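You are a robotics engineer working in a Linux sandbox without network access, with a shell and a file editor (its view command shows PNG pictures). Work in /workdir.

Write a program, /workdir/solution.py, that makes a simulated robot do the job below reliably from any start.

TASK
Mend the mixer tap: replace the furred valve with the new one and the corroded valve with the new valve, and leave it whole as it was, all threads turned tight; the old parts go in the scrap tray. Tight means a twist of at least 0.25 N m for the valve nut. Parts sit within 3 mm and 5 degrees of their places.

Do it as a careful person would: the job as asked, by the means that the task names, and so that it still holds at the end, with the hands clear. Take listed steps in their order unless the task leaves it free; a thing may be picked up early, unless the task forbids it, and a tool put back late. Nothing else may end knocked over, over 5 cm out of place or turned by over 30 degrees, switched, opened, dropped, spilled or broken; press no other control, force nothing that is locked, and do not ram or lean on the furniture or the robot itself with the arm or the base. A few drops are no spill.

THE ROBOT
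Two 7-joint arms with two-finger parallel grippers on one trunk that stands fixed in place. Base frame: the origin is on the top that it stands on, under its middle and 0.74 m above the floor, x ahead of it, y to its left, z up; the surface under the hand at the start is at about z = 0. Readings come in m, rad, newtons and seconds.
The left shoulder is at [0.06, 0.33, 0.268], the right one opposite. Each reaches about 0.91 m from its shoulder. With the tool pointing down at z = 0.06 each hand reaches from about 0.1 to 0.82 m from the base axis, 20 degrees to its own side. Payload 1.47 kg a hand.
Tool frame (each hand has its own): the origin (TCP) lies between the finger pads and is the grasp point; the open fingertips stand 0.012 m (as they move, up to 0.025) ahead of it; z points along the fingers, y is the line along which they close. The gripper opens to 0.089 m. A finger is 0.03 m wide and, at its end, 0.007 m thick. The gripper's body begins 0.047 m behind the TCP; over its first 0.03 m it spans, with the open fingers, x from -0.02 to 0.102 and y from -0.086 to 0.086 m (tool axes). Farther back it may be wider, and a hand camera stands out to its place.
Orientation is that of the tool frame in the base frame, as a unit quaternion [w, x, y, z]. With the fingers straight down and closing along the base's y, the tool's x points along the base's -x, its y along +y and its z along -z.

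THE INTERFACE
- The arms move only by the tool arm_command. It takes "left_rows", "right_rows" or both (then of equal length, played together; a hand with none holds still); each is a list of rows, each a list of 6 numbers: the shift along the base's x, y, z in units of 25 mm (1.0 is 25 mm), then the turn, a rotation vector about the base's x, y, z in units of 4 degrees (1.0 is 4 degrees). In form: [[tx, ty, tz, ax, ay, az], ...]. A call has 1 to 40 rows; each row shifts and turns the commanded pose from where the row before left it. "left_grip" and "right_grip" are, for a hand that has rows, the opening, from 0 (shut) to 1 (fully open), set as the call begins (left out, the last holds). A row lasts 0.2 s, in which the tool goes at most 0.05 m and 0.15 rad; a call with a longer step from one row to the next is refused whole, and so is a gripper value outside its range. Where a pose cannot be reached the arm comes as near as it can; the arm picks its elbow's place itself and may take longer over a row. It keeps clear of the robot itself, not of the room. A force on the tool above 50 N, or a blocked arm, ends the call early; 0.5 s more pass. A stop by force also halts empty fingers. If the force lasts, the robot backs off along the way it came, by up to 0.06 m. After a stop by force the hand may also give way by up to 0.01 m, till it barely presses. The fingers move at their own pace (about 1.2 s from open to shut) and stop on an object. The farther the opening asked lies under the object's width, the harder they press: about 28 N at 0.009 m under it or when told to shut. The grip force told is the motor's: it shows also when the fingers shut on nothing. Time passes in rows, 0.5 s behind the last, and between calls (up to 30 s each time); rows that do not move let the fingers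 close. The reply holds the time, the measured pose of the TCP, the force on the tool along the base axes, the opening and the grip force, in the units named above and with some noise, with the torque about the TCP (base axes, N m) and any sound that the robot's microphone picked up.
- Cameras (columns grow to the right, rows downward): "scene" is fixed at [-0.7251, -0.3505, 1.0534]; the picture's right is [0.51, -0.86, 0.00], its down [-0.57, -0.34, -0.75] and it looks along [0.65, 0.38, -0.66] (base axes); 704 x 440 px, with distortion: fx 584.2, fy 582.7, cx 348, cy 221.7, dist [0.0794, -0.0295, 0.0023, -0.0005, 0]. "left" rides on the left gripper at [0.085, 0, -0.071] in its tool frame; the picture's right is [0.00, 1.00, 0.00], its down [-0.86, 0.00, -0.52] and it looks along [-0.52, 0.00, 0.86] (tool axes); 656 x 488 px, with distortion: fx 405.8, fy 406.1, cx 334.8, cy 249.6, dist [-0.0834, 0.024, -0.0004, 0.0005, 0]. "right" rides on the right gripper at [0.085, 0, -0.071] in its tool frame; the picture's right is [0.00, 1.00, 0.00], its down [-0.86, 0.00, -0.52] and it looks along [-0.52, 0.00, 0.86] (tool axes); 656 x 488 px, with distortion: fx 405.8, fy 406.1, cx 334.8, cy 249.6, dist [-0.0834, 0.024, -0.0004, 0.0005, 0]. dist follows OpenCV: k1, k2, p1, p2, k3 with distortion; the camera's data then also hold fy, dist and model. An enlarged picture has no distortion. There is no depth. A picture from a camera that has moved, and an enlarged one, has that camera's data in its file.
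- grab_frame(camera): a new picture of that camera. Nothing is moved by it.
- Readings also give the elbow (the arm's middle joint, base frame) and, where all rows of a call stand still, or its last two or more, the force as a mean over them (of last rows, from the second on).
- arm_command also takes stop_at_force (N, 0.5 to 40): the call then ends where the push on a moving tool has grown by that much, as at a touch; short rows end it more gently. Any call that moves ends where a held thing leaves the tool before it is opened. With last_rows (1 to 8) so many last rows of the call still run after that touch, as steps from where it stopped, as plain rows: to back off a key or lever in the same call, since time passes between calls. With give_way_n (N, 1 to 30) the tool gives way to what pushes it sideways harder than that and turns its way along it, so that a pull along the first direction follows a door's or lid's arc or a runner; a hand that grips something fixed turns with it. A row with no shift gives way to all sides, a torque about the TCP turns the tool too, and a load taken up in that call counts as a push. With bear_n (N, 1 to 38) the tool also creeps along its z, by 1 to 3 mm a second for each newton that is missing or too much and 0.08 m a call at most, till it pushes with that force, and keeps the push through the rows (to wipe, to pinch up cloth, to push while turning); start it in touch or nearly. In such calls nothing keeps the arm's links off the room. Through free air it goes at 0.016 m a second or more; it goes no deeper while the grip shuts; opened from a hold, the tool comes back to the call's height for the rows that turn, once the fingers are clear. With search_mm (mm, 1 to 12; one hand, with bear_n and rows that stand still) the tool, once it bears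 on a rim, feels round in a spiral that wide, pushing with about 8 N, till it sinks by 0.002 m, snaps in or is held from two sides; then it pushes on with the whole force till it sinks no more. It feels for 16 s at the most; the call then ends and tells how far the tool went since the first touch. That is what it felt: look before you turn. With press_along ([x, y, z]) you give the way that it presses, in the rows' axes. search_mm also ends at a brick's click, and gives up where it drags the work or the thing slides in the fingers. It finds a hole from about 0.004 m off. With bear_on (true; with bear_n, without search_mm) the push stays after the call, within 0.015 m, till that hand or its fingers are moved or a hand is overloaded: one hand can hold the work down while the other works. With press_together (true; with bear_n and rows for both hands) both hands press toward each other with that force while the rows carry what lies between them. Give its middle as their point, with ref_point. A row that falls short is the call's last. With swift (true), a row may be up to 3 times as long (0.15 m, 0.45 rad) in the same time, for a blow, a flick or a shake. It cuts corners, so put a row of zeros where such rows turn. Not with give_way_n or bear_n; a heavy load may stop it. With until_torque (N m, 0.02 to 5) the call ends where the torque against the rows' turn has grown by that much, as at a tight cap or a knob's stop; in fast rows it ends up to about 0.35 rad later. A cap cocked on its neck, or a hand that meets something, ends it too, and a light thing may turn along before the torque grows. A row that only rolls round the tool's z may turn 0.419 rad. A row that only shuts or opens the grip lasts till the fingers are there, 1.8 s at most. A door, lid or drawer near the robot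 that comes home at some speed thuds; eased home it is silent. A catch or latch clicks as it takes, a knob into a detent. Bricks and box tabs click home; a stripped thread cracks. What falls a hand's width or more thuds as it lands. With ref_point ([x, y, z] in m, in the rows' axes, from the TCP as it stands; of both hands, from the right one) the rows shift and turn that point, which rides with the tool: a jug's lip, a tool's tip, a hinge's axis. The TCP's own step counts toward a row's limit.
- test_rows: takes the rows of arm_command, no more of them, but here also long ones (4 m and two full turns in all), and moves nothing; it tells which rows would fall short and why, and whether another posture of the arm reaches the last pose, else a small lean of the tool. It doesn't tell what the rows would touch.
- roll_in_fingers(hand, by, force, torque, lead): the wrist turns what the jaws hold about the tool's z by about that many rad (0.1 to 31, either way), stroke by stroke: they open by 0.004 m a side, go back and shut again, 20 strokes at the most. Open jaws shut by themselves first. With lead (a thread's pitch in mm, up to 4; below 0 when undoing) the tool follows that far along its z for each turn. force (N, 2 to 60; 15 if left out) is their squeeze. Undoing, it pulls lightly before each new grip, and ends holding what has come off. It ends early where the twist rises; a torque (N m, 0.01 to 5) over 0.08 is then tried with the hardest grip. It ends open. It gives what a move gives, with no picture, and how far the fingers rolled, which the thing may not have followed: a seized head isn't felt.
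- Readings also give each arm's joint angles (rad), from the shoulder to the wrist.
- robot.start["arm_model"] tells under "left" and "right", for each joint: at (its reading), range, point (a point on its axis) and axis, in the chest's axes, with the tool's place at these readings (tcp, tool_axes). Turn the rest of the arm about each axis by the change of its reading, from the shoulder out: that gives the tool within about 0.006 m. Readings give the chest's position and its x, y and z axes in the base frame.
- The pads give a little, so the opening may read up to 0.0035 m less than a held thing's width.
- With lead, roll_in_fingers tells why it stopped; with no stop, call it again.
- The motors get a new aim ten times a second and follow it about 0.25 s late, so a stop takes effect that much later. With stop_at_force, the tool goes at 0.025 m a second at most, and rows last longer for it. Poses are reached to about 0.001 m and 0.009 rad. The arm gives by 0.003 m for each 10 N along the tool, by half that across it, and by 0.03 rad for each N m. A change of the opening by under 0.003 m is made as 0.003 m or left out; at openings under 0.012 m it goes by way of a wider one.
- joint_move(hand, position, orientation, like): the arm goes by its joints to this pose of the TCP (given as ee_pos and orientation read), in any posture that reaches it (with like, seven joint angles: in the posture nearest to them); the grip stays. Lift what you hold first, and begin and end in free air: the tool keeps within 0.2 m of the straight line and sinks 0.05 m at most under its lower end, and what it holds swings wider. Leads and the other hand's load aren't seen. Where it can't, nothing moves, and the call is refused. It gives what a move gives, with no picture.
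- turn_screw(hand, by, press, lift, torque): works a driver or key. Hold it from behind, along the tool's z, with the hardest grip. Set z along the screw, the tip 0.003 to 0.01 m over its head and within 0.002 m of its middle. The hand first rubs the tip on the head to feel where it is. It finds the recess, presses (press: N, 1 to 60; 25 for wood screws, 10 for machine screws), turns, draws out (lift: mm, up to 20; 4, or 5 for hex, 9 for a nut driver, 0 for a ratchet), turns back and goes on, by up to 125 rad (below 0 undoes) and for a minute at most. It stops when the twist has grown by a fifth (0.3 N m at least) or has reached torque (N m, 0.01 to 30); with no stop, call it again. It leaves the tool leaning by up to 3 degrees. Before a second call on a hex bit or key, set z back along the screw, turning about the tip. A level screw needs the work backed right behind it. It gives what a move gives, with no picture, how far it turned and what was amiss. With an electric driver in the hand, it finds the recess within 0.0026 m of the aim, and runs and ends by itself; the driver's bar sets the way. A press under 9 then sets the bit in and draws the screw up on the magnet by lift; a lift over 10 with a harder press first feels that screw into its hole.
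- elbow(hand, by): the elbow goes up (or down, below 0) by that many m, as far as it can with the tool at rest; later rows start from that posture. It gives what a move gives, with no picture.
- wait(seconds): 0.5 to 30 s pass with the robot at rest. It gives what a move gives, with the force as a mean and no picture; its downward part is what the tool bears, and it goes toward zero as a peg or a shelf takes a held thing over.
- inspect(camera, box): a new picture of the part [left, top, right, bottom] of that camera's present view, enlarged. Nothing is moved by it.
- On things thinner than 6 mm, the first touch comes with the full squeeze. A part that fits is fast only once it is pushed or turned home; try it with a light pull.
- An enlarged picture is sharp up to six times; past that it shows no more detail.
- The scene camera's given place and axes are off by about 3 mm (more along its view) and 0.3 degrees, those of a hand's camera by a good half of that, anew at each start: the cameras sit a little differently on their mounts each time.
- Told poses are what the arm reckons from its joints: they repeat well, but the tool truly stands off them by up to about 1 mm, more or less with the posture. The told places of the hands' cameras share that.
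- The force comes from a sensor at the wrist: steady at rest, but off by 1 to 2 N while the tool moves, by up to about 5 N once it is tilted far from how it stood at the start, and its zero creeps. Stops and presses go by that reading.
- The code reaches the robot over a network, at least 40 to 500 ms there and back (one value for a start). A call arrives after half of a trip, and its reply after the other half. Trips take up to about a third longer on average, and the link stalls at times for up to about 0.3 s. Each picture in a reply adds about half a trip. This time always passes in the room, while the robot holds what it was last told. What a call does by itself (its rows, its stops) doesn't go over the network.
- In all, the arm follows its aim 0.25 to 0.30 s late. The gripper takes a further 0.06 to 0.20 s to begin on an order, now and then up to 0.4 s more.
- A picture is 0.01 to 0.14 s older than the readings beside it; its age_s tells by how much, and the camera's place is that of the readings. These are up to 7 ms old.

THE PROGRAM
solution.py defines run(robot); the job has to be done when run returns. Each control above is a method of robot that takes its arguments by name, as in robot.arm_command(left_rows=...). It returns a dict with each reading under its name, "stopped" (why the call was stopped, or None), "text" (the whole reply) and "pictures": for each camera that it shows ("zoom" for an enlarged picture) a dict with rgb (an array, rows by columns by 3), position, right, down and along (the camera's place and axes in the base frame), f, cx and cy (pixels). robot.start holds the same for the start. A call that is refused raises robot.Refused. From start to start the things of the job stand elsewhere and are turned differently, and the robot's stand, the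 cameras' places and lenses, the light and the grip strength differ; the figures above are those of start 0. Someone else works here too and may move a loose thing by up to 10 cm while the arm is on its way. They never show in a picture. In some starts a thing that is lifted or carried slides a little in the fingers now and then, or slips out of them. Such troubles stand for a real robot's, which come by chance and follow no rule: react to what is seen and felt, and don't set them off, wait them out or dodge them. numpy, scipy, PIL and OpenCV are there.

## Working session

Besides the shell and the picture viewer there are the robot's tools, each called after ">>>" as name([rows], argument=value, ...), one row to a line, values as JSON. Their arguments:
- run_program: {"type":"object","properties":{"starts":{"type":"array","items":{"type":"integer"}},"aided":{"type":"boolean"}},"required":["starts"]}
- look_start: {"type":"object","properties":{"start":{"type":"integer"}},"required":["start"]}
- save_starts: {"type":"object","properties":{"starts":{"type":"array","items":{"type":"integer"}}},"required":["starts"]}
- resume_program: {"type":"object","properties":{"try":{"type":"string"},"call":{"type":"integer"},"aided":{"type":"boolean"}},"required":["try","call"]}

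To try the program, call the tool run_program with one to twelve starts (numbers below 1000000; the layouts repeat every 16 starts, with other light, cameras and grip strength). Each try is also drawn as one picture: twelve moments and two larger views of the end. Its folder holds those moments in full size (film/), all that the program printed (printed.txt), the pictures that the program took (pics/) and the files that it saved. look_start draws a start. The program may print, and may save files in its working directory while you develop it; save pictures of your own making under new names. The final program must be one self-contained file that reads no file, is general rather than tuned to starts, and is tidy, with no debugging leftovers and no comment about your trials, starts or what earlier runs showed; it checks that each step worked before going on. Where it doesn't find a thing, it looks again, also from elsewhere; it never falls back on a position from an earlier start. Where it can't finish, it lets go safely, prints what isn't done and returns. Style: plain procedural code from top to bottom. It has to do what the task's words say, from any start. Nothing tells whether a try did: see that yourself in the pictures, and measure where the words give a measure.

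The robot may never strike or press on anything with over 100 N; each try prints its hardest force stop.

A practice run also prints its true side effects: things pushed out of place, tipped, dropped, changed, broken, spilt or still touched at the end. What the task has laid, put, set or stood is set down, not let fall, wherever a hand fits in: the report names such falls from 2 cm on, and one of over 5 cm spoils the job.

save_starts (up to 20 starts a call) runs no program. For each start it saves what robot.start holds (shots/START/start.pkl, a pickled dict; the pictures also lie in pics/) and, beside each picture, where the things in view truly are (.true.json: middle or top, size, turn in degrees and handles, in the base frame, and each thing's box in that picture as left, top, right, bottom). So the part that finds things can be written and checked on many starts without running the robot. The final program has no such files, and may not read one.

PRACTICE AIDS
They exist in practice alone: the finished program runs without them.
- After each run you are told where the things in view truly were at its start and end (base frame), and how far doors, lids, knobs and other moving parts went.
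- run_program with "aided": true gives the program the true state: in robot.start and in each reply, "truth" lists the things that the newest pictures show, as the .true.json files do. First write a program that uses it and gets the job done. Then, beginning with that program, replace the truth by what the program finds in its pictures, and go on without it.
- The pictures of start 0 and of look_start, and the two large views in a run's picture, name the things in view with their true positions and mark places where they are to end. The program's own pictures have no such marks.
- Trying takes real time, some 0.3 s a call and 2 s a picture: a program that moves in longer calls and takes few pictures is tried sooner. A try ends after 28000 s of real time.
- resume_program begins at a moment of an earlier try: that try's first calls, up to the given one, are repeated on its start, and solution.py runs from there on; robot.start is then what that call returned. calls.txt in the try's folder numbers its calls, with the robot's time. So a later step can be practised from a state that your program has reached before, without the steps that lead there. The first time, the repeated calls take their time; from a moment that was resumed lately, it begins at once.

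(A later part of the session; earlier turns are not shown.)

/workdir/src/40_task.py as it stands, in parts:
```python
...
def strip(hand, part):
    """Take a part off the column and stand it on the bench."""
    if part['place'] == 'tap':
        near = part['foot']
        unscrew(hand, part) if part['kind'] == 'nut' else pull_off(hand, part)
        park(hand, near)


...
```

>>> run_program(starts=[0,1,2,3,4,7,8,9,10,12,13,14], aided=true)

```text
start 0: the program ran to its end; ended at 298 s after 186 calls; force stops 0; side effects: tap nut hot is still touched; picture: runs/024_start0/film.png
truly, at the start (base frame, m): new valve middle [0.258, 0.363, 0.033], turned -178.0 degrees; tap shroud middle [0.155, 0.19, 0.117], turned -90.0 degrees; tap shroud middle [0.155, 0.01, 0.117], turned -90.0 degrees; hot tap head middle [0.155, 0.19, 0.15], turned -90.0 degrees; cold tap head middle [0.155, 0.01, 0.15], turned -90.0 degrees; tap scrap top [0.058, -0.142, 0.004], turned -56.0 degrees; mixer tap leaflet middle [0.439, -0.085, 0.133], turned -104.0 degrees; valve block middle [0.155, 0.38, 0.008], turned -90.0 degrees
truly, at the end (base frame, m): new valve middle [0.258, 0.363, 0.033], turned -178.0 degrees; tap shroud middle [-0.001, 0.151, 0.015], turned -48.0 degrees; tap shroud middle [0.155, 0.01, 0.117], turned -90.0 degrees; valve nut middle [0.154, 0.19, 0.189], turned 26.0 degrees; hot tap head middle [0.3, 0.19, 0.016], turned 30.0 degrees; cold tap head middle [0.155, 0.01, 0.15], turned -90.0 degrees; furred valve middle [0.155, 0.19, 0.121], turned -90.0 degrees; tap scrap top [0.058, -0.142, 0.004], turned -56.0 degrees; valve block middle [0.155, 0.38, 0.008], turned -90.0 degrees; scrap tray middle [0.058, -0.142, 0.014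], turned -56.0 degrees; mixer tap leaflet middle [0.439, -0.085, 0.133], turned -104.0 degrees

start 1: the program ran to its end; ended at 542 s after 362 calls; force stops 0; side effects: none; picture: runs/024_start1/film.png
truly, at the start (base frame, m): new valve middle [0.21, 0.177, 0.033], turned -136.0 degrees; tap shroud middle [0.205, -0.11, 0.117], turned -90.0 degrees; new valve middle [0.27, -0.134, 0.033], turned -26.0 degrees; tap shroud middle [0.205, -0.29, 0.117], turned -90.0 degrees; hot tap head middle [0.205, -0.11, 0.15], turned -90.0 degrees; cold tap head middle [0.205, -0.29, 0.15], turned -90.0 degrees; tap scrap top [0.272, -0.543, 0.004], turned -95.0 degrees; valve block middle [0.205, 0.08, 0.008], turned -90.0 degrees
truly, at the end (base frame, m): tap shroud middle [0.205, -0.11, 0.117], turned -89.0 degrees; new valve middle [0.27, -0.134, 0.033], turned -26.0 degrees; tap shroud middle [0.205, -0.29, 0.117], turned -90.0 degrees; hot tap head middle [0.205, -0.11, 0.15], turned -86.0 degrees; cold tap head middle [0.205, -0.29, 0.15], turned -90.0 degrees; furred valve middle [0.272, -0.545, 0.037], turned 32.0 degrees; tap scrap top [0.272, -0.543, 0.004], turned -95.0 degrees; valve block middle [0.205, 0.08, 0.008], turned -90.0 degrees

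start 2: the program ran to its end; ended at 273 s after 183 calls; force stops 0; side effects: none; picture: runs/024_start2/film.png
truly, at the start (base frame, m): new valve middle [0.46, -0.163, 0.033], turned 24.0 degrees; tap shroud middle [0.41, -0.095, 0.117], turned 0.0 degrees; new valve middle [0.123, 0.024, 0.033], turned -13.0 degrees; tap shroud middle [0.59, -0.095, 0.117], turned 0.0 degrees; hot tap head middle [0.41, -0.095, 0.15], turned 0.0 degrees; cold tap head middle [0.59, -0.095, 0.15], turned 0.0 degrees; tap scrap top [0.835, -0.122, 0.004], turned 37.0 degrees; valve block middle [0.22, -0.095, 0.008], turned 0.0 degrees
truly, at the end (base frame, m): new valve middle [0.46, -0.163, 0.033], turned 24.0 degrees; tap shroud middle [0.23, -0.009, 0.015], turned 105.0 degrees; new valve middle [0.123, 0.024, 0.033], turned -13.0 degrees; valve nut middle [0.57, 0.06, 0.008], turned -44.0 degrees; hot tap head middle [0.41, 0.05, 0.016], turned -105.0 degrees; cold tap head middle [0.59, -0.095, 0.15], turned 0.0 degrees; furred valve middle [0.815, -0.14, 0.037], turned -2.0 degrees; tap scrap top [0.835, -0.122, 0.004], turned 37.0 degrees; scrap tray middle [0.835, -0.122, 0.014], turned 37.0 degrees; mixer tap leaflet middle [0.861, 0.197, 0.133], turned -8.0 degrees

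start 3: the program ran to its end; ended at 1229 s after 691 calls; force stops 0; side effects: none; picture: runs/024_start3/film.png
truly, at the start (base frame, m): new valve middle [0.479, 0.264, 0.033], turned -43.0 degrees; tap shroud middle [0.255, 0.04, 0.117], turned -90.0 degrees; new valve middle [0.181, 0.001, 0.033], turned -31.0 degrees; tap shroud middle [0.255, -0.14, 0.117], turned -90.0 degrees; hot tap head middle [0.255, 0.04, 0.15], turned -90.0 degrees; cold tap head middle [0.255, -0.14, 0.15], turned -90.0 degrees; tap scrap top [0.312, -0.349, 0.004], turned -73.0 degrees; valve block middle [0.255, 0.23, 0.008], turned -90.0 degrees; scrap tray middle [0.312, -0.349, 0.014], turned -73.0 degrees
truly, at the end (base frame, m): new valve middle [0.256, -0.14, 0.121], turned -104.0 degrees; tap shroud middle [0.255, 0.041, 0.117], turned -90.0 degrees; tap shroud middle [0.256, -0.141, 0.117], turned -90.0 degrees; hot tap head middle [0.255, 0.04, 0.15], turned -90.0 degrees; cold tap head middle [0.255, -0.14, 0.15], turned 14.0 degrees; furred valve middle [0.312, -0.348, 0.037], turned -135.0 degrees; corroded valve middle [0.322, -0.315, 0.037], turned -120.0 degrees; tap scrap top [0.312, -0.349, 0.004], turned -73.0 degrees; scrap tray middle [0.312, -0.349, 0.014], turned -73.0 degrees; mixer tap leaflet middle [0.665, -0.302, 0.133], turned -87.0 degrees; valve block middle [0.255, 0.23, 0.008], turned -90.0 degrees

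start 4: the program ran to its end; ended at 808 s after 557 calls; force stops 0; side effects: none; picture: runs/024_start4/film.png
truly, at the start (base frame, m): new valve middle [0.372, 0.209, 0.033], turned 41.0 degrees; tap shroud middle [0.255, 0.14, 0.117], turned -90.0 degrees; new valve middle [0.15, 0.153, 0.033], turned -176.0 degrees; tap shroud middle [0.255, -0.04, 0.117], turned -90.0 degrees; hot tap head middle [0.255, 0.14, 0.15], turned -90.0 degrees; cold tap head middle [0.255, -0.04, 0.15], turned -90.0 degrees; tap scrap top [0.228, -0.24, 0.004], turned -121.0 degrees; valve block middle [0.255, 0.33, 0.008], turned -90.0 degrees; mixer tap leaflet middle [0.565, -0.228, 0.133], turned -93.0 degrees
truly, at the end (base frame, m): tap shroud middle [0.255, 0.14, 0.117], turned -90.0 degrees; new valve middle [0.15, 0.153, 0.033], turned -176.0 degrees; tap shroud middle [0.14, -0.071, 0.015], turned -165.0 degrees; hot tap head middle [0.255, 0.14, 0.15], turned -90.0 degrees; valve nut middle [0.38, -0.121, 0.008], turned -93.0 degrees; cold tap head middle [0.39, -0.021, 0.016], turned -90.0 degrees; furred valve middle [0.229, -0.241, 0.037], turned -164.0 degrees; corroded valve middle [0.228, -0.206, 0.037], turned -120.0 degrees; tap scrap top [0.228, -0.24, 0.004], turned -121.0 degrees; scrap tray middle [0.228, -0.24, 0.014], turned -121.0 degrees; mixer tap leaflet middle [0.565, -0.228, 0.133], turned -93.0 degrees

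start 7: the program ran to its end; ended at 805 s after 525 calls; force stops 0; side effects: none; picture: runs/024_start7/film.png
truly, at the start (base frame, m): new valve middle [0.024, 0.218, 0.033], turned -25.0 degrees; tap shroud middle [0.205, -0.01, 0.117], turned -90.0 degrees; tap shroud middle [0.205, -0.19, 0.117], turned -90.0 degrees; hot tap head middle [0.205, -0.01, 0.15], turned -90.0 degrees; cold tap head middle [0.205, -0.19, 0.15], turned -90.0 degrees; tap scrap top [0.198, -0.394, 0.004], turned -111.0 degrees; mixer tap leaflet middle [0.452, -0.417, 0.133], turned -80.0 degrees; scrap tray middle [0.198, -0.394, 0.014], turned -111.0 degrees
truly, at the end (base frame, m): new valve middle [0.024, 0.218, 0.033], turned -25.0 degrees; tap shroud middle [0.206, -0.01, 0.117], turned -90.0 degrees; hot tap head middle [0.205, -0.01, 0.15], turned -90.0 degrees; valve nut middle [0.061, -0.129, 0.008], turned 29.0 degrees; cold tap head middle [0.361, -0.03, 0.016], turned 90.0 degrees; furred valve middle [0.201, -0.393, 0.037], turned 166.0 degrees; corroded valve middle [0.204, -0.431, 0.037], turned -120.0 degrees; tap scrap top [0.198, -0.394, 0.004], turned -111.0 degrees; scrap tray middle [0.198, -0.394, 0.014], turned -111.0 degrees; mixer tap leaflet middle [0.452, -0.417, 0.133], turned -80.0 degrees

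start 8: the program ran to its end; ended at 494 s after 278 calls; force stops 0; side effects: tap nut hot is still touched; picture: runs/024_start8/film.png
truly, at the start (base frame, m): new valve middle [0.394, 0.155, 0.033], turned 125.0 degrees; tap shroud middle [0.255, -0.01, 0.117], turned -90.0 degrees; new valve middle [0.362, 0.041, 0.033], turned 29.0 degrees; tap shroud middle [0.255, -0.19, 0.117], turned -90.0 degrees; hot tap head middle [0.255, -0.01, 0.15], turned -90.0 degrees; cold tap head middle [0.255, -0.19, 0.15], turned -90.0 degrees; tap scrap top [0.285, -0.394, 0.004], turned -82.0 degrees; valve block middle [0.255, 0.18, 0.008], turned -90.0 degrees; mixer tap leaflet middle [0.534, -0.325, 0.133], turned -103.0 degrees; scrap tray middle [0.285, -0.394, 0.014], turned -82.0 degrees
truly, at the end (base frame, m): new valve middle [0.394, 0.155, 0.033], turned 125.0 degrees; tap shroud middle [0.15, -0.008, 0.015], turned 45.0 degrees; new valve middle [0.254, -0.01, 0.121], turned 59.0 degrees; valve nut middle [0.254, -0.01, 0.122], turned 42.0 degrees; hot tap head middle [0.459, -0.01, 0.016], turned -150.0 degrees; valve block middle [0.255, 0.18, 0.008], turned -90.0 degrees; mixer tap leaflet middle [0.534, -0.325, 0.133], turned -103.0 degrees

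start 9: the program ran to its end; ended at 1008 s after 590 calls; force stops 0; side effects: none; picture: runs/024_start9/film.png
truly, at the start (base frame, m): new valve middle [0.093, 0.231, 0.033], turned -122.0 degrees; tap shroud middle [0.255, 0.14, 0.117], turned -90.0 degrees; new valve middle [0.123, 0.119, 0.033], turned 74.0 degrees; tap shroud middle [0.255, -0.04, 0.117], turned -90.0 degrees; hot tap head middle [0.255, 0.14, 0.15], turned -90.0 degrees; cold tap head middle [0.255, -0.04, 0.15], turned -90.0 degrees; tap scrap top [0.132, -0.177, 0.004], turned -81.0 degrees; mixer tap leaflet middle [0.563, -0.177, 0.133], turned -105.0 degrees; valve block middle [0.255, 0.33, 0.008], turned -90.0 degrees
truly, at the end (base frame, m): new valve middle [0.093, 0.231, 0.033], turned -122.0 degrees; tap shroud middle [0.256, 0.14, 0.117], turned -90.0 degrees; hot tap head middle [0.255, 0.14, 0.15], turned -90.0 degrees; valve nut middle [0.38, -0.141, 0.008], turned -88.0 degrees; cold tap head middle [0.391, -0.041, 0.016], turned -90.0 degrees; furred valve middle [0.128, -0.147, 0.037], turned -91.0 degrees; corroded valve middle [0.137, -0.207, 0.037], turned 43.0 degrees; tap scrap top [0.132, -0.177, 0.004], turned -81.0 degrees; scrap tray middle [0.132, -0.177, 0.014], turned -81.0 degrees; mixer tap leaflet middle [0.563, -0.177, 0.133], turned -105.0 degrees

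start 10: the program ran to its end; ended at 275 s after 158 calls; force stops 0; side effects: none; picture: runs/024_start10/film.png
truly, at the start (base frame, m): new valve middle [0.188, 0.548, 0.033], turned -4.0 degrees; tap shroud middle [0.255, 0.34, 0.117], turned -90.0 degrees; new valve middle [0.319, 0.332, 0.033], turned -114.0 degrees; tap shroud middle [0.255, 0.16, 0.117], turned -90.0 degrees; hot tap head middle [0.255, 0.34, 0.15], turned -90.0 degrees; cold tap head middle [0.255, 0.16, 0.15], turned -90.0 degrees; tap scrap top [0.154, -0.053, 0.004], turned -126.0 degrees; valve block middle [0.255, 0.53, 0.008], turned -90.0 degrees; mixer tap leaflet middle [0.524, -0.109, 0.133], turned -78.0 degrees
truly, at the end (base frame, m): new valve middle [0.188, 0.548, 0.033], turned -4.0 degrees; tap shroud middle [0.399, 0.409, 0.015], turned -165.0 degrees; new valve middle [0.319, 0.332, 0.033], turned -114.0 degrees; tap shroud middle [0.255, 0.16, 0.117], turned -90.0 degrees; valve nut middle [0.255, 0.34, 0.116], turned -18.0 degrees; hot tap head middle [0.396, 0.408, 0.047], turned -153.0 degrees; cold tap head middle [0.255, 0.16, 0.15], turned -90.0 degrees; furred valve middle [0.255, 0.34, 0.121], turned -102.0 degrees; tap scrap top [0.154, -0.053, 0.004], turned -126.0 degrees; valve block middle [0.255, 0.53, 0.008], turned -90.0 degrees; scrap tray middle [0.154, -0.053, 0.014], turned -126.0 degrees; mixer tap leaflet middle [0.524, -0.109, 0.133], turned -78.0 degrees

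start 12: the program ran to its end; ended at 876 s after 589 calls; force stops 0; side effects: none; picture: runs/024_start12/film.png
truly, at the start (base frame, m): new valve middle [0.117, 0.006, 0.033], turned -113.0 degrees; tap shroud middle [0.255, 0.09, 0.117], turned -90.0 degrees; new valve middle [0.13, 0.19, 0.033], turned -138.0 degrees; tap shroud middle [0.255, -0.09, 0.117], turned -90.0 degrees; hot tap head middle [0.255, 0.09, 0.15], turned -90.0 degrees; cold tap head middle [0.255, -0.09, 0.15], turned -90.0 degrees; tap scrap top [0.223, -0.298, 0.004], turned -99.0 degrees; mixer tap leaflet middle [0.549, -0.311, 0.133], turned -93.0 degrees; valve block middle [0.255, 0.28, 0.008], turned -90.0 degrees
truly, at the end (base frame, m): tap shroud middle [0.256, 0.09, 0.117], turned -89.0 degrees; new valve middle [0.13, 0.19, 0.033], turned -138.0 degrees; tap shroud middle [0.14, -0.08, 0.015], turned -60.0 degrees; hot tap head middle [0.255, 0.09, 0.15], turned -90.0 degrees; valve nut middle [0.4, 0.07, 0.008], turned 106.0 degrees; cold tap head middle [0.38, -0.09, 0.016], turned -180.0 degrees; furred valve middle [0.226, -0.298, 0.037], turned -165.0 degrees; corroded valve middle [0.211, -0.266, 0.037], turned -90.0 degrees; tap scrap top [0.223, -0.298, 0.004], turned -99.0 degrees; mixer tap leaflet middle [0.549, -0.311, 0.133], turned -93.0 degrees; valve block middle [0.255, 0.28, 0.008], turned -90.0 degrees; scrap tray middle [0.223, -0.298, 0.014], turned -99.0 degrees

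start 13: the program ran to its end; ended at 307 s after 203 calls; force stops 0; side effects: none; picture: runs/024_start13/film.png
truly, at the start (base frame, m): new valve middle [0.287, 0.278, 0.033], turned -124.0 degrees; tap shroud middle [0.255, 0.04, 0.117], turned -90.0 degrees; new valve middle [0.34, 0.135, 0.033], turned -66.0 degrees; tap shroud middle [0.255, -0.14, 0.117], turned -90.0 degrees; hot tap head middle [0.255, 0.04, 0.15], turned -90.0 degrees; cold tap head middle [0.255, -0.14, 0.15], turned -90.0 degrees; mixer tap leaflet middle [0.622, -0.288, 0.133], turned -78.0 degrees; scrap tray middle [0.219, -0.345, 0.014], turned -116.0 degrees; valve block middle [0.247, 0.272, 0.008], turned -96.0 degrees
truly, at the end (base frame, m): new valve middle [0.287, 0.278, 0.033], turned -124.0 degrees; tap shroud middle [0.142, 0.08, 0.015], turned -15.0 degrees; new valve middle [0.233, -0.319, 0.037], turned 144.0 degrees; tap shroud middle [0.255, -0.14, 0.117], turned -90.0 degrees; valve nut middle [0.255, 0.04, 0.116], turned -52.0 degrees; hot tap head middle [0.4, 0.039, 0.016], turned -75.0 degrees; cold tap head middle [0.255, -0.14, 0.15], turned -90.0 degrees; furred valve middle [0.255, 0.04, 0.121], turned -86.0 degrees; tap scrap top [0.219, -0.345, 0.004], turned -116.0 degrees; scrap tray middle [0.219, -0.345, 0.014], turned -116.0 degrees; mixer tap leaflet middle [0.622, -0.288, 0.133], turned -78.0 degrees; valve block middle [0.247, 0.272, 0.008], turned -96.0 degrees

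start 14: the program ran to its end; ended at 1349 s after 712 calls; force stops 0; side effects: none; picture: runs/024_start14/film.png
truly, at the start (base frame, m): new valve middle [0.276, 0.345, 0.033], turned 49.0 degrees; tap shroud middle [0.255, 0.19, 0.117], turned -90.0 degrees; new valve middle [0.345, 0.36, 0.033], turned 4.0 degrees; tap shroud middle [0.255, 0.01, 0.117], turned -90.0 degrees; hot tap head middle [0.255, 0.19, 0.15], turned -90.0 degrees; cold tap head middle [0.255, 0.01, 0.15], turned -90.0 degrees; tap scrap top [0.279, -0.183, 0.004], turned -85.0 degrees; mixer tap leaflet middle [0.569, -0.153, 0.133], turned -81.0 degrees; scrap tray middle [0.279, -0.183, 0.014], turned -85.0 degrees
truly, at the end (base frame, m): tap shroud middle [0.255, 0.191, 0.117], turned -91.0 degrees; new valve middle [0.256, 0.01, 0.121], turned -71.0 degrees; tap shroud middle [0.256, 0.009, 0.117], turned -90.0 degrees; hot tap head middle [0.255, 0.19, 0.15], turned -90.0 degrees; cold tap head middle [0.255, 0.01, 0.15], turned -90.0 degrees; furred valve middle [0.279, -0.183, 0.037], turned -150.0 degrees; corroded valve middle [0.296, -0.151, 0.037], turned 30.0 degrees; tap scrap top [0.279, -0.183, 0.004], turned -85.0 degrees; scrap tray middle [0.279, -0.183, 0.014], turned -85.0 degrees; mixer tap leaflet middle [0.569, -0.153, 0.133], turned -81.0 degrees
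```

```bash
cd /workdir && for s in 0 1 2 3 4 7 8 9 10 12 13 14; do echo "=== $s"; grep -v '^\s*$' runs/024_start$s/printed.txt | grep -v '^  ' | cut -c1-160; done
```

```text
=== 0
not finished: there is no free place for the hot nut
cpu 7
=== 1
nut: 3.0 turns, 0.23 N m
not finished: the cold head was not seen from close by
cpu 7
=== 2
not finished: the left hand cannot reach the new valve
cpu 6
=== 3
nut: 3.0 turns, 0.26 N m
nut: 3.0 turns, 0.33 N m
the cold head was not between the fingers
cpu 12
=== 4
nut: 3.0 turns, 0.38 N m
not finished: the right hand cannot reach the new valve
cpu 14
=== 7
nut: 3.0 turns, 0.32 N m
not finished: the right hand cannot reach the new valve
cpu 20
=== 8
the hot nut slipped out of the fingers
not finished: the nut does not go onto its thread
cpu 8
=== 9
the hot nut slipped out of the fingers
nut: 3.0 turns, 0.20 N m
not finished: the right hand cannot reach the new valve
cpu 16
=== 10
the hot head slipped out of the fingers
the hot nut slipped out of the fingers
the hot old valve was not between the fingers
not finished: the hot old valve cannot be brought to the tray
cpu 7
=== 12
the new valve is not where it was
nut: 3.0 turns, 0.37 N m
the new valve is not where it was
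not finished: the new valve is out of reach
cpu 17
=== 13
the hot nut slipped out of the fingers
the hot old valve was not between the fingers
not finished: the right hand cannot reach the new valve
cpu 16
=== 14
nut: 3.0 turns, 0.37 N m
nut: 3.0 turns, 0.40 N m
cpu 13
```

```bash
cd /workdir && grep -h "press_home" runs/024_start3/printed.txt | cut -c1-170 | head -40
```

```text
  286 r 527 2 [0.2543 0.0414 0.2033 45 -0] j3 0.09 F[-0.4, 0.2, -0.3] Tz 0.01 op 0.0580 g 0 straight<press_home<fit 
  287 r 529 1 [0.2544 0.0416 0.2031 45 -0] j3 0.09 F[-0.3, 0.3, -0.2] Tz 0.01 op 0.0000 g 22 set_jaws<press_home<fit 
  288 r 532 30 [0.2545 0.0422 0.1919 45 -0] j3 0.09 F[-0.5, -0.1, 0.7] Tz 0.01 op 0.0000 g 22 press_home<fit stopped in row 14 (right hand): the force on the tool changed
  289 r 534 2 [0.2546 0.0423 0.1919 45 -0] j3 0.09 F[-0.6, -0.1, 2.4] Tz 0.00 op 0.0000 g 22 press_home<fit 
  290 r 535 2 [0.2548 0.0425 0.1918 45 0] j3 0.09 F[-1.1, -1.7, 6.2] Tz 0.00 op 0.0000 g 22 press_home<fit 
  291 r 536 2 [0.2548 0.0424 0.1917 45 0] j3 0.09 F[-0.9, -1.4, 7.5] Tz 0.01 op 0.0000 g 22 press_home<fit 
  292 r 538 2 [0.2548 0.0425 0.1916 45 0] j3 0.09 F[-1.7, -2.9, 10.9] Tz 0.01 op 0.0000 g 22 press_home<fit 
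  293 r 539 2 [0.2549 0.0427 0.1915 45 0] j3 0.09 F[-2.2, -3.7, 13.0] Tz 0.00 op 0.0000 g 22 press_home<fit 
  294 r 540 2 [0.2549 0.0429 0.1912 45 0] j3 0.09 F[-2.7, -4.4, 14.8] Tz 0.00 op 0.0000 g 22 press_home<fit 
  295 r 541 2 [0.2549 0.0434 0.1909 45 0] j3 0.09 F[-3.5, -5.6, 18.0] Tz 0.00 op 0.0000 g 22 press_home<fit 
  296 r 542 2 [0.2551 0.0435 0.1908 45 -0] j3 0.09 F[-5.1, -5.8, 20.3] Tz -0.01 op 0.0000 g 22 press_home<fit 
  297 r 544 2 [0.2548 0.0434 0.1904 45 -0] j3 0.09 F[-5.9, -7.2, 22.6] Tz 0.00 op 0.0000 g 22 press_home<fit heard: snap
  298 r 545 2 [0.2548 0.0434 0.1903 45 -0] j3 0.09 F[-6.4, -8.3, 24.6] Tz 0.00 op 0.0000 g 22 press_home<fit 
  299 r 546 2 [0.2547 0.0432 0.1903 45 -0] j3 0.09 F[-7.4, -10.3, 28.5] Tz 0.00 op 0.0000 g 22 press_home<fit 
  300 r 548 2 [0.2547 0.0433 0.1903 45 -0] j3 0.09 F[-8.0, -11.2, 30.7] Tz 0.01 op 0.0000 g 22 press_home<fit 
  301 r 549 2 [0.2547 0.0433 0.1903 45 -0] j3 0.09 F[-8.9, -13.0, 34.4] Tz 0.01 op 0.0000 g 22 press_home<fit 
  302 r 550 2 [0.2547 0.0433 0.1903 45 -0] j3 0.09 F[-9.4, -13.9, 36.4] Tz 0.01 op 0.0000 g 22 press_home<fit 
  303 r 551 1 [0.2545 0.0421 0.1903 45 0] j3 0.10 F[-2.9, -1.3, 12.6] Tz 0.06 op 0.0000 g 22 straight<press_home<fit 
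  304 r 554 1 [0.2543 0.0420 0.1906 45 0] j3 0.10 F[-0.2, 0.2, -0.1] Tz 0.01 op 0.0584 g 0 set_jaws<press_home<fit 
  305 r 555 3 [0.2551 0.0387 0.1550 46 -0] j3 0.10 F[-0.4, 0.2, 0.0] Tz 0.01 op 0.0584 g 0 straight<press_home<fit 
  306 r 557 1 [0.2544 0.0395 0.1555 45 -0] j3 0.10 F[-2.2, 2.3, 0.0] Tz 0.08 op 0.0440 g 28 set_jaws<press_home<fit 
  307 r 559 3 [0.2544 0.0395 0.1555 45 -1] j3 0.10 F[-2.4, 2.0, 0.1] Tz 0.00 op 0.0440 g 27 press_home<fit 
  308 r 560 3 [0.2544 0.0395 0.1555 45 -1] j3 0.10 F[-1.7, 3.0, -2.0] Tz 0.00 op 0.0440 g 27 press_home<fit 
  309 r 562 3 [0.2544 0.0395 0.1555 45 -1] j3 0.10 F[-1.3, 4.1, -4.0] Tz 0.00 op 0.0440 g 28 press_home<fit 
  310 r 564 1 [0.2544 0.0395 0.1554 45 -1] j3 0.10 F[-0.4, 0.0, -0.1] Tz 0.01 op 0.0580 g 0 set_jaws<press_home<fit 
  311 r 565 3 [0.2561 0.0401 0.2433 45 0] j3 0.11 F[-0.3, -0.2, 0.0] Tz 0.02 op 0.0580 g 0 straight<press_home<fit 
  666 l 1191 2 [0.2567 -0.1403 0.2034 -45 0] j3 0.05 F[-1.2, -0.1, -0.2] Tz 0.01 op 0.0588 g 0 straight<press_home<fit 
  667 l 1193 1 [0.2568 -0.1404 0.2030 -45 0] j3 0.05 F[-1.6, 0.0, -0.2] Tz 0.01 op 0.0000 g 23 set_jaws<press_home<fit 
  668 l 1197 30 [0.2565 -0.1405 0.1909 -45 0] j3 0.06 F[-1.1, 0.4, 0.9] Tz 0.03 op 0.0000 g 22 press_home<fit stopped in row 16 (left hand): the force on the tool changed
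  669 l 1198 2 [0.2565 -0.1405 0.1909 -45 0] j3 0.06 F[-1.7, 0.5, 2.3] Tz 0.02 op 0.0000 g 22 press_home<fit 
  670 l 1199 2 [0.2565 -0.1407 0.1908 -45 0] j3 0.06 F[-1.9, 1.9, 5.8] Tz 0.03 op 0.0000 g 22 press_home<fit 
  671 l 1201 2 [0.2566 -0.1408 0.1907 -45 0] j3 0.06 F[-2.4, 3.1, 7.6] Tz 0.02 op 0.0000 g 22 press_home<fit 
  672 l 1202 2 [0.2565 -0.1408 0.1906 -45 0] j3 0.06 F[-1.9, 3.1, 10.2] Tz 0.02 op 0.0000 g 22 press_home<fit 
  673 l 1203 2 [0.2566 -0.1410 0.1905 -45 0] j3 0.06 F[-3.3, 5.1, 12.4] Tz 0.03 op 0.0000 g 22 press_home<fit 
  674 l 1204 2 [0.2566 -0.1408 0.1905 -45 0] j3 0.06 F[-3.3, 3.5, 13.3] Tz 0.03 op 0.0000 g 21 press_home<fit 
  675 l 1206 2 [0.2566 -0.1410 0.1904 -45 0] j3 0.06 F[-3.2, 5.6, 16.3] Tz 0.03 op 0.0000 g 22 press_home<fit 
  676 l 1207 2 [0.2569 -0.1410 0.1903 -45 0] j3 0.06 F[-3.6, 5.3, 17.7] Tz 0.03 op 0.0000 g 22 press_home<fit 
  677 l 1208 2 [0.2565 -0.1409 0.1895 -45 0] j3 0.06 F[-5.7, 8.2, 20.4] Tz 0.04 op 0.0000 g 22 press_home<fit heard: snap
  678 l 1209 2 [0.2565 -0.1409 0.1895 -45 0] j3 0.06 F[-6.3, 9.1, 22.3] Tz 0.03 op 0.0000 g 22 press_home<fit 
  679 l 1211 2 [0.2565 -0.1409 0.1895 -45 0] j3 0.06 F[-5.7, 9.7, 25.1] Tz 0.01 op 0.0000 g 22 press_home<fit 
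```

```bash
cd /workdir && for s in 0 1 2 4; do echo "=== $s"; grep -v '^\s*$' runs/024_start$s/printed.txt | tail -16 | cut -c1-175; done
```

```text
=== 0
  173 test right hand would fall short: row 2, 3, 4, 5 (row 2: the arm would meet the other arm; short by 0.012 m and 0.0 rad; another posture of the arm reaches the last pose
  174 test right hand would fall short: row 2, 3, 4, 5, 6, 7 (row 2: the arm would meet the other arm; short by 0.012 m and 0.0 rad; another posture of the arm reaches the las
  175 test right hand would fall short: row 2, 3 (row 2: the arm would meet the other arm; short by 0.01 m and 0.0 rad; another posture of the arm reaches the last pose)
  176 test right hand would fall short: row 2, 3 (row 2: the arm would meet the other arm; short by 0.01 m and 0.0 rad; another posture of the arm reaches the last pose)
  177 test right hand would fall short: row 2, 3, 4, 5, 6, 7 (row 2: the arm would meet the other arm; short by 0.012 m and 0.0 rad; another posture of the arm reaches the las
  178 test right hand would fall short: row 2, 3 (row 2: the arm would meet the other arm; short by 0.01 m and 0.0 rad; another posture of the arm reaches the last pose)
  179 test right hand would fall short: row 2, 3 (row 2: the arm would meet the other arm; short by 0.01 m and 0.0 rad; another posture of the arm reaches the last pose)
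  180 test right hand would fall short: row 2, 3, 4, 5, 6, 7 (row 2: the arm would meet the other arm; short by 0.012 m and 0.0 rad; another posture of the arm reaches the las
  181 test right hand would fall short: row 2, 3 (row 2: the arm would meet the other arm; short by 0.01 m and 0.0 rad; another posture of the arm reaches the last pose)
  182 test right hand would fall short: row 2, 3 (row 2: the arm would meet the other arm; short by 0.01 m and 0.0 rad; another posture of the arm reaches the last pose)
  183 test right hand would fall short: row 2, 3, 4, 5, 6, 7 (row 2: the arm would meet the other arm; short by 0.012 m and 0.0 rad; another posture of the arm reaches the las
  184 test right hand would fall short: row 2, 3 (row 2: the arm would meet the other arm; short by 0.01 m and 0.0 rad; another posture of the arm reaches the last pose)
  185 test right hand would fall short: row 2, 3 (row 2: the arm would meet the other arm; short by 0.01 m and 0.0 rad; another posture of the arm reaches the last pose)
  186 test right hand would fall short: row 2, 3, 4, 5, 6, 7 (row 2: the arm would meet the other arm; short by 0.012 m and 0.0 rad; another posture of the arm reaches the las
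not finished: there is no free place for the hot nut
cpu 7
=== 1
  349 r 525 2 [0.2058 -0.1098 0.1901 90 0] j3 0.01 F[-5.9, -11.0, 27.2] Tz 0.01 op 0.0000 g 22 press_home<fit heard: snap
  350 r 526 2 [0.2058 -0.1098 0.1901 90 0] j3 0.01 F[-6.4, -11.7, 29.4] Tz 0.01 op 0.0000 g 22 press_home<fit 
  351 r 527 2 [0.2058 -0.1097 0.1901 90 0] j3 0.01 F[-7.8, -13.8, 34.0] Tz 0.00 op 0.0000 g 22 press_home<fit 
  352 r 528 2 [0.2059 -0.1097 0.1900 90 0] j3 0.01 F[-8.8, -14.8, 36.0] Tz 0.00 op 0.0000 g 22 press_home<fit 
  353 r 529 2 [0.2059 -0.1097 0.1900 90 -0] j3 0.01 F[-9.9, -16.7, 40.5] Tz -0.01 op 0.0000 g 22 press_home<fit 
  354 r 530 1 [0.2053 -0.1107 0.1903 90 0] j3 0.01 F[1.0, -3.0, 11.1] Tz 0.01 op 0.0000 g 22 straight<press_home<fit 
  355 r 532 1 [0.2053 -0.1110 0.1900 90 0] j3 0.01 F[-0.1, 0.1, 1.0] Tz 0.01 op 0.0581 g 0 set_jaws<press_home<fit 
  356 r 533 3 [0.2040 -0.1115 0.1575 90 0] j3 0.01 F[-0.1, -0.1, 1.2] Tz 0.01 op 0.0581 g 0 straight<press_home<fit 
  357 r 535 1 [0.2052 -0.1116 0.1579 90 0] j3 0.01 F[5.0, -1.5, 1.0] Tz 0.06 op 0.0431 g 28 set_jaws<press_home<fit 
  358 r 536 3 [0.2052 -0.1116 0.1579 90 0] j3 0.01 F[5.0, -1.5, 0.8] Tz 0.07 op 0.0431 g 27 press_home<fit 
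  359 r 538 3 [0.2052 -0.1116 0.1579 90 0] j3 0.01 F[6.0, -0.4, -1.6] Tz 0.07 op 0.0431 g 27 press_home<fit 
  360 r 539 3 [0.2052 -0.1116 0.1579 90 0] j3 0.01 F[6.7, 0.9, -3.7] Tz 0.07 op 0.0431 g 27 press_home<fit 
  361 r 540 1 [0.2053 -0.1116 0.1579 90 0] j3 0.01 F[0.0, -0.1, 0.7] Tz 0.01 op 0.0583 g 0 set_jaws<press_home<fit 
  362 r 542 3 [0.2032 -0.1108 0.2427 90 -0] j3 0.02 F[0.2, 0.6, 0.9] Tz 0.01 op 0.0583 g 0 straight<press_home<fit 
not finished: the cold head was not seen from close by
cpu 7
=== 2
  168 r 253 1 [0.3134 0.0192 0.0584 -15 28] j3 0.20 F[0.9, -0.2, -1.0] Tz -0.03 op 0.0157 g 28 set_jaws<close_on<pick_up<scrap 
  169 pic right _inhand<pick_up<scrap
   INHAND gripped hot old valve true mid [-7.  -0.1 25.1] thought [-6.7  0.  25.2] tilt 0 furred valve
  170 r 254 2 [0.3129 0.0188 0.1029 -15 28] j3 0.23 F[1.0, -0.1, -1.6] Tz -0.03 op 0.0157 g 28 straight<pick_up<scrap 
  172 r 257 9 [0.2362 -0.0865 0.2128 -15 -0] j3 -0.08 F[0.8, -0.4, -0.1] Tz 0.01 op 0.0157 g 28 travel<see_tray<scrap 
  173 r 260 JM [0.3541 -0.2669 0.2121 30 0] j3 -0.00 F[0.2, 0.0, -0.5] Tz 0.01 op 0.0157 g 28 travel<see_tray<scrap 
  175 r 263 14 [0.7365 -0.1832 0.2121 30 28] j3 0.00 F[0.5, 0.4, -1.6] Tz -0.04 op 0.0157 g 28 travel<see_tray<scrap 
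  176 pic right snap<see_tray<scrap
  178 r 266 9 [0.8067 -0.1443 0.1072 30 28] j3 0.02 F[0.5, 0.5, -1.5] Tz -0.03 op 0.0157 g 28 travel<carry_over<scrap 
  180 pic right _inhand<scrap
   INHAND arrived hot old valve true mid [-6.4 -0.2 25.2] thought [-6.7  0.  25.2] tilt 4 furred valve
  181 r 270 20 [0.8079 -0.1441 0.0630 30 28] j3 0.04 F[0.8, 0.5, -0.5] Tz -0.03 op 0.0157 g 28 feel_down<set_down<scrap stopped in row 19 (right hand): the force on the tool c
  182 r 272 1 [0.8078 -0.1442 0.0629 30 28] j3 0.04 F[0.5, 0.4, -1.1] Tz -0.03 op 0.0317 g 0 set_jaws<let_go<set_down<scrap 
  183 r 273 3 [0.7720 -0.1648 0.1397 30 28] j3 0.04 F[0.4, 0.3, -1.0] Tz -0.02 op 0.0317 g 0 straight<set_down<scrap 
not finished: the left hand cannot reach the new valve
cpu 6
=== 4
  539 r 799 2 [0.4180 0.0077 0.4201 82 -0] j3 0.05 F[0.9, 0.5, 0.2] Tz 0.03 op 0.0320 g 0 travel<go_over<pick_up<fetch 
  540 joint_move REFUSED it found no way there; nothing moved
  541 test right hand would fall short: row 5, 6, 7 (row 5: the arm would meet the other arm; short by 0.019 m and 0.0 rad; no clear posture reaches the last pose from here)
  543 r 801 2 [0.4187 0.0081 0.4198 82 0] j3 0.05 F[1.0, 0.2, -0.1] Tz 0.04 op 0.0320 g 0 travel<go_over<pick_up<fetch 
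  544 joint_move REFUSED it found no way there; nothing moved
  546 r 802 2 [0.4185 0.0081 0.4196 82 0] j3 0.05 F[0.8, 0.3, -0.1] Tz 0.04 op 0.0320 g 0 travel<go_over<pick_up<fetch 
  547 joint_move REFUSED it found no way there; nothing moved
  549 r 804 3 [0.3871 -0.0223 0.4202 82 -0] j3 0.05 F[0.9, 0.2, 0.1] Tz 0.04 op 0.0320 g 0 travel<go_over<pick_up<fetch 
  550 joint_move REFUSED it found no way there; nothing moved
  552 r 806 3 [0.4188 0.0091 0.4207 82 -0] j3 0.06 F[0.6, 0.4, 0.2] Tz 0.03 op 0.0320 g 0 travel<go_over<pick_up<fetch 
  553 joint_move REFUSED it found no way there; nothing moved
  555 r 807 2 [0.4189 0.0084 0.4204 82 0] j3 0.05 F[0.8, 0.2, 0.1] Tz 0.04 op 0.0320 g 0 travel<go_over<pick_up<fetch 
  556 joint_move REFUSED it found no way there; nothing moved
  557 test right hand would fall short: row 5, 6, 7 (row 5: the arm would meet the other arm; short by 0.019 m and 0.0 rad; no clear posture reaches the last pose from here)
not finished: the right hand cannot reach the new valve
cpu 14
```

```bash
cd /workdir && grep -h "INHAND" runs/024_*/printed.txt | python3 -c "
import sys,re,numpy as np
prev=None
for l in sys.stdin:
    m=re.search(r'INHAND (\w+) (.*) true mid \[(.*)\] thought \[(.*)\] tilt (\S+)',l)
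    t=np.array(m.group(3).split(),float); th=np.array(m.group(4).split(),float)
    if np.abs(t-th).max()>1.6 or float(m.group(5))>1: print(l.strip())
"; grep -c INHAND runs/024_*/printed.txt | tr '\n' ' '; grep -n "left the tool\|thud" runs/024_*/printed.txt | cut -c1-250
```

```text
INHAND gripped hot shroud true mid [ 1.8 -0.5 14.1] thought [ 0.1  0.  13.9] tilt 0 tap shroud
INHAND arrived hot old valve true mid [-3.2 -1.2 20.8] thought [-0.3  0.  20.4] tilt 0 new valve
INHAND arrived hot old valve true mid [-6.4 -0.2 25.2] thought [-6.7  0.  25.2] tilt 4 furred valve
INHAND arrived hot old valve true mid [-1.  -0.1 22.9] thought [ 0.3  0.  21. ] tilt 1 furred valve
INHAND gripped hot nut true mid [-0.5 -0.6 21.6] thought [-0.3  0.  21.8] tilt 180 valve nut
INHAND arrived hot nut true mid [-0.8  0.4 20.6] thought [-0.3  0.  21.8] tilt 179 valve nut
runs/024_start0/printed.txt:2 runs/024_start1/printed.txt:12 runs/024_start10/printed.txt:2 runs/024_start12/printed.txt:16 runs/024_start13/printed.txt:4 runs/024_start14/printed.txt:25 runs/024_start2/printed.txt:5 runs/024_start3/printed.txt:24 runs/024_start4/printed.txt:16 runs/024_start7/printed.txt:16 runs/024_start8/printed.txt:9 runs/024_start9/printed.txt:16 runs/024_start10/printed.txt:43:  57 l 85 3 [0.2546 0.3399 0.2103 -45 1] j3 -0.02 F[0.2, 0.1, -0.4] Tz 0.01 op 0.0296 g 1 straight<pull_off<strip stopped in row 3 (left hand): the held thing left the tool; the commanded pose is now the measured one
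runs/024_start10/printed.txt:123:  144 l 248 6 [0.2539 0.3402 0.1934 146 -0] j3 0.39 F[0.0, 0.3, -0.2] Tz 0.01 op 0.0072 g 1 straight<unscrew<strip stopped in row 5 (left hand): the held thing left the tool; the commanded pose is now the measured one
runs/024_start13/printed.txt:101:  127 r 200 JM [0.2548 0.0401 0.2805 -155 0] j3 0.36 F[-0.3, 0.0, 0.0] Tz 0.01 op 0.0000 g 20 travel<park<strip heard: thud | stopped (right hand): the held thing left the tool; the commanded pose is now the measured 
runs/024_start8/printed.txt:194:  247 r 435 7 [0.1206 0.1218 0.2802 90 0] j3 0.09 F[0.2, 0.1, 0.2] Tz 0.01 op 0.0252 g 2 travel<carry_over<put_on<screw_on heard: thud | stopped in row 7 (right hand): the held thing left the tool; the commanded pose i
runs/024_start9/printed.txt:141:  180 r 306 20 [0.1503 0.0505 0.0518 150 0] j3 0.07 F[-0.2, 0.2, -0.4] Tz 0.00 op 0.0000 g 7 feel_down<set_down<park<strip stopped in row 5 (right hand): the held thing left the tool; the commanded pose is now the meas
```

```bash
cd /workdir && c() { grep -v '^\s*$' runs/024_start$1/printed.txt | sed -n "$2" | cut -c1-165; }; echo == 10; c 10 '37,62p'; c 10 '120,136p'; echo == 13; c 13 '98,116p'
```

```text
== 10
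  51 l 73 3 [0.2551 0.3401 0.2414 -45 0] j3 -0.02 F[0.1, 0.2, -0.3] Tz 0.01 op 0.0589 g 0 travel<go_over<pull_off<strip 
  53 l 79 25 [0.2549 0.3400 0.1617 -45 -0] j3 -0.02 F[0.0, 0.0, -0.1] Tz 0.00 op 0.0589 g 0 feel_down<close_on<pull_off<strip 
  54 l 81 1 [0.2549 0.3401 0.1617 -45 -0] j3 -0.02 F[0.1, 0.1, 0.1] Tz 0.00 op 0.0441 g 27 set_jaws<close_on<pull_off<strip 
  55 pic left _inhand<pull_off<strip
   INHAND gripped hot head true mid [ 0.2 -0.  11.7] thought [-0.4  0.  12. ] tilt 0 hot tap head
  56 l 84 5 [0.2544 0.3403 0.1749 -45 -0] j3 -0.02 F[0.2, 0.1, -1.1] Tz 0.00 op 0.0441 g 28 straight<pull_off<strip heard: pop
  57 l 85 3 [0.2546 0.3399 0.2103 -45 1] j3 -0.02 F[0.2, 0.1, -0.4] Tz 0.01 op 0.0296 g 1 straight<pull_off<strip stopped in row 3 (left hand): the held thing left t
the hot head slipped out of the fingers
  59 l 88 7 [0.2662 0.3194 0.2263 -60 16] j3 -0.24 F[0.0, 0.2, -0.2] Tz 0.01 op 0.0884 g 0 travel<view<seek 
  60 pic left snap<view<seek
   FIT hot head [0.2099 0.3531 0.    ] score 0.49 truth ('hot tap head', [0.255, 0.34, 0.151], 0)
  62 l 95 26 [0.2665 0.3609 0.2272 60 16] j3 0.38 F[-0.2, -0.1, 0.1] Tz 0.00 op 0.0884 g 0 travel<view<seek 
  63 pic left snap<view<seek
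   FIT hot head [0.3222 0.3282 0.    ] score 0.54 truth ('hot tap head', [0.255, 0.34, 0.151], 0)
  65 l 99 13 [0.4231 0.3220 0.2262 30 31] j3 0.56 F[-0.2, 0.2, 0.0] Tz 0.00 op 0.0884 g 0 travel<view<seek 
  66 pic left snap<view<seek
   FIT hot head [0.3292 0.333  0.    ] score 0.51 truth ('hot tap head', [0.255, 0.34, 0.151], 0)
  68 l 102 7 [0.3595 0.3231 0.2270 30 0] j3 0.30 F[0.0, -0.3, -0.1] Tz 0.01 op 0.0884 g 0 travel<view<seek 
  69 l 104 JM [0.3099 0.4957 0.2267 60 -0] j3 0.01 F[0.2, -0.1, 0.0] Tz 0.02 op 0.0884 g 0 travel<view<seek 
  71 l 107 5 [0.3662 0.5333 0.2273 60 16] j3 0.10 F[0.0, 0.4, -0.2] Tz 0.00 op 0.0884 g 0 travel<view<seek 
  72 pic left snap<view<seek
   FIT hot head [0.2609 0.5599 0.    ] score 0.92 truth ('hot tap head', [0.255, 0.34, 0.151], 0)
  74 l 111 6 [0.2225 0.4373 0.2278 60 0] j3 -0.01 F[0.0, 0.2, -0.1] Tz 0.01 op 0.0629 g 0 travel<go_over<pull_off<strip 
  75 l 113 JM [0.2543 0.3402 0.2276 90 0] j3 0.02 F[0.0, 0.1, 0.0] Tz 0.01 op 0.0623 g 0 travel<go_over<pull_off<strip 
  77 l 115 3 [0.2545 0.3402 0.2069 90 -0] j3 0.02 F[-0.1, 0.2, -0.3] Tz 0.02 op 0.0623 g 0 travel<go_over<pull_off<strip 
  79 l 121 25 [0.2549 0.3402 0.1307 90 -0] j3 0.03 F[0.2, 0.0, -0.4] Tz 0.01 op 0.0623 g 0 feel_down<close_on<pull_off<strip 
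  141 l 240 1 [0.2544 0.3400 0.1373 23 0] j3 -0.01 F[-0.3, 0.4, -0.1] Tz 0.01 op 0.0467 g 0 straight<regrip_nut<unscrew<strip 
  142 l 242 1 [0.2547 0.3396 0.1375 23 0] j3 -0.01 F[-0.3, 0.3, 0.2] Tz 0.00 op 0.0389 g 27 set_jaws<regrip_nut<unscrew<strip 
  143 l 246 13 [0.2545 0.3404 0.1407 146 0] j3 0.47 F[0.2, 0.3, -1.0] Tz 0.01 op 0.0389 g 27 turn<unscrew<strip 
  144 l 248 6 [0.2539 0.3402 0.1934 146 -0] j3 0.39 F[0.0, 0.3, -0.2] Tz 0.01 op 0.0072 g 1 straight<unscrew<strip stopped in row 5 (left hand): the held thing left 
the hot nut slipped out of the fingers
  146 l 253 13 [0.2542 0.3634 0.2269 90 16] j3 0.33 F[0.1, 0.1, 0.1] Tz 0.00 op 0.0887 g 0 travel<view<seek 
  147 pic left snap<view<seek
   FIT hot nut [0.2584 0.447  0.    ] score 0.38 truth ('valve nut', [0.255, 0.34, 0.116], 0)
  149 l 260 26 [0.2741 0.3282 0.2262 -30 16] j3 -0.26 F[0.1, 0.5, -0.3] Tz 0.00 op 0.0887 g 0 travel<view<seek 
  150 pic left snap<view<seek
   FIT hot nut [0.3142 0.337  0.    ] score 0.52 truth ('valve nut', [0.255, 0.34, 0.116], 0)
  152 l 264 8 [0.2545 0.3409 0.2293 -15 -0] j3 -0.13 F[0.2, 0.1, -0.1] Tz -0.01 op 0.0316 g 0 travel<go_over<pull_off<scrap 
  154 l 270 27 [0.2547 0.3409 0.1486 -15 -0] j3 -0.16 F[-0.5, 0.2, 0.4] Tz 0.00 op 0.0316 g 0 feel_down<close_on<pull_off<scrap stopped in row 26 (left hand): the fo
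  155 l 272 3 [0.2544 0.3405 0.2293 -15 0] j3 -0.13 F[0.4, 0.2, 0.1] Tz -0.01 op 0.0316 g 0 straight<close_on<pull_off<scrap 
the hot old valve was not between the fingers
  157 l 275 8 [0.2748 0.3295 0.2268 -30 16] j3 -0.27 F[0.1, 0.2, 0.1] Tz 0.01 op 0.0887 g 0 travel<view<seek 
  158 pic left snap<view<seek
== 13
  123 r 196 24 [0.2548 0.0411 0.1409 -155 -0] j3 0.40 F[-0.2, -0.2, -0.8] Tz 0.01 op 0.0389 g 28 turn<unscrew<strip 
  124 r 198 6 [0.2550 0.0406 0.2104 -155 0] j3 0.38 F[-0.3, -0.1, -0.8] Tz 0.00 op 0.0389 g 28 straight<unscrew<strip 
  126 r 199 3 [0.2546 0.0400 0.2803 -155 0] j3 0.36 F[-0.3, -0.1, -0.1] Tz 0.01 op 0.0384 g 1 travel<park<strip 
  127 r 200 JM [0.2548 0.0401 0.2805 -155 0] j3 0.36 F[-0.3, 0.0, 0.0] Tz 0.01 op 0.0000 g 20 travel<park<strip heard: thud | stopped (right hand): the held thing le
the hot nut slipped out of the fingers
  129 r 204 11 [0.2913 0.0402 0.2250 180 31] j3 0.26 F[-0.5, -0.2, 0.3] Tz 0.01 op 0.0888 g 0 travel<view<seek 
  130 pic right snap<view<seek
   FIT hot nut [0.1344 0.0787 0.    ] score 0.54 truth ('valve nut', [0.255, 0.04, 0.116], 0)
  132 r 211 22 [0.2675 0.0637 0.2291 60 -15] j3 0.53 F[0.0, -0.1, 0.3] Tz 0.02 op 0.0320 g 0 travel<go_over<pull_off<scrap 
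  134 r 218 27 [0.2575 0.0450 0.1495 60 -14] j3 0.52 F[-0.2, -0.4, 1.5] Tz 0.01 op 0.0320 g 0 feel_down<close_on<pull_off<scrap stopped in row 27 (right hand): the f
  135 r 219 3 [0.2670 0.0633 0.2286 60 -15] j3 0.53 F[-0.1, 0.1, -0.1] Tz 0.02 op 0.0320 g 0 straight<close_on<pull_off<scrap 
the hot old valve was not between the fingers
  137 r 221 4 [0.2674 0.0631 0.2281 60 -0] j3 0.52 F[-0.3, -0.1, 0.1] Tz 0.01 op 0.0883 g 0 travel<view<seek 
  138 r 222 JM [0.2651 0.0644 0.2290 60 0] j3 0.16 F[-0.1, 0.0, -0.1] Tz 0.00 op 0.0883 g 0 travel<view<seek 
  140 r 225 8 [0.2366 0.0094 0.2249 60 31] j3 0.14 F[-0.7, -0.4, -0.2] Tz -0.04 op 0.0883 g 0 travel<view<seek 
  141 pic right snap<view<seek
   FIT hot old valve [0.3378 0.135  0.    ] score 0.81 truth ('new valve', [0.34, 0.135, 0.033], 0)
  143 r 230 11 [0.2172 -0.0288 0.3806 60 -0] j3 0.13 F[-0.2, 0.0, 0.0] Tz 0.00 op 0.0883 g 0 make_room<travel<go_over<pick_up 
  144 r 232 JM [0.3465 -0.1467 0.3799 30 0] j3 0.01 F[-0.4, 0.0, 0.1] Tz 0.02 op 0.0883 g 0 make_room<travel<go_over<pick_up 
```

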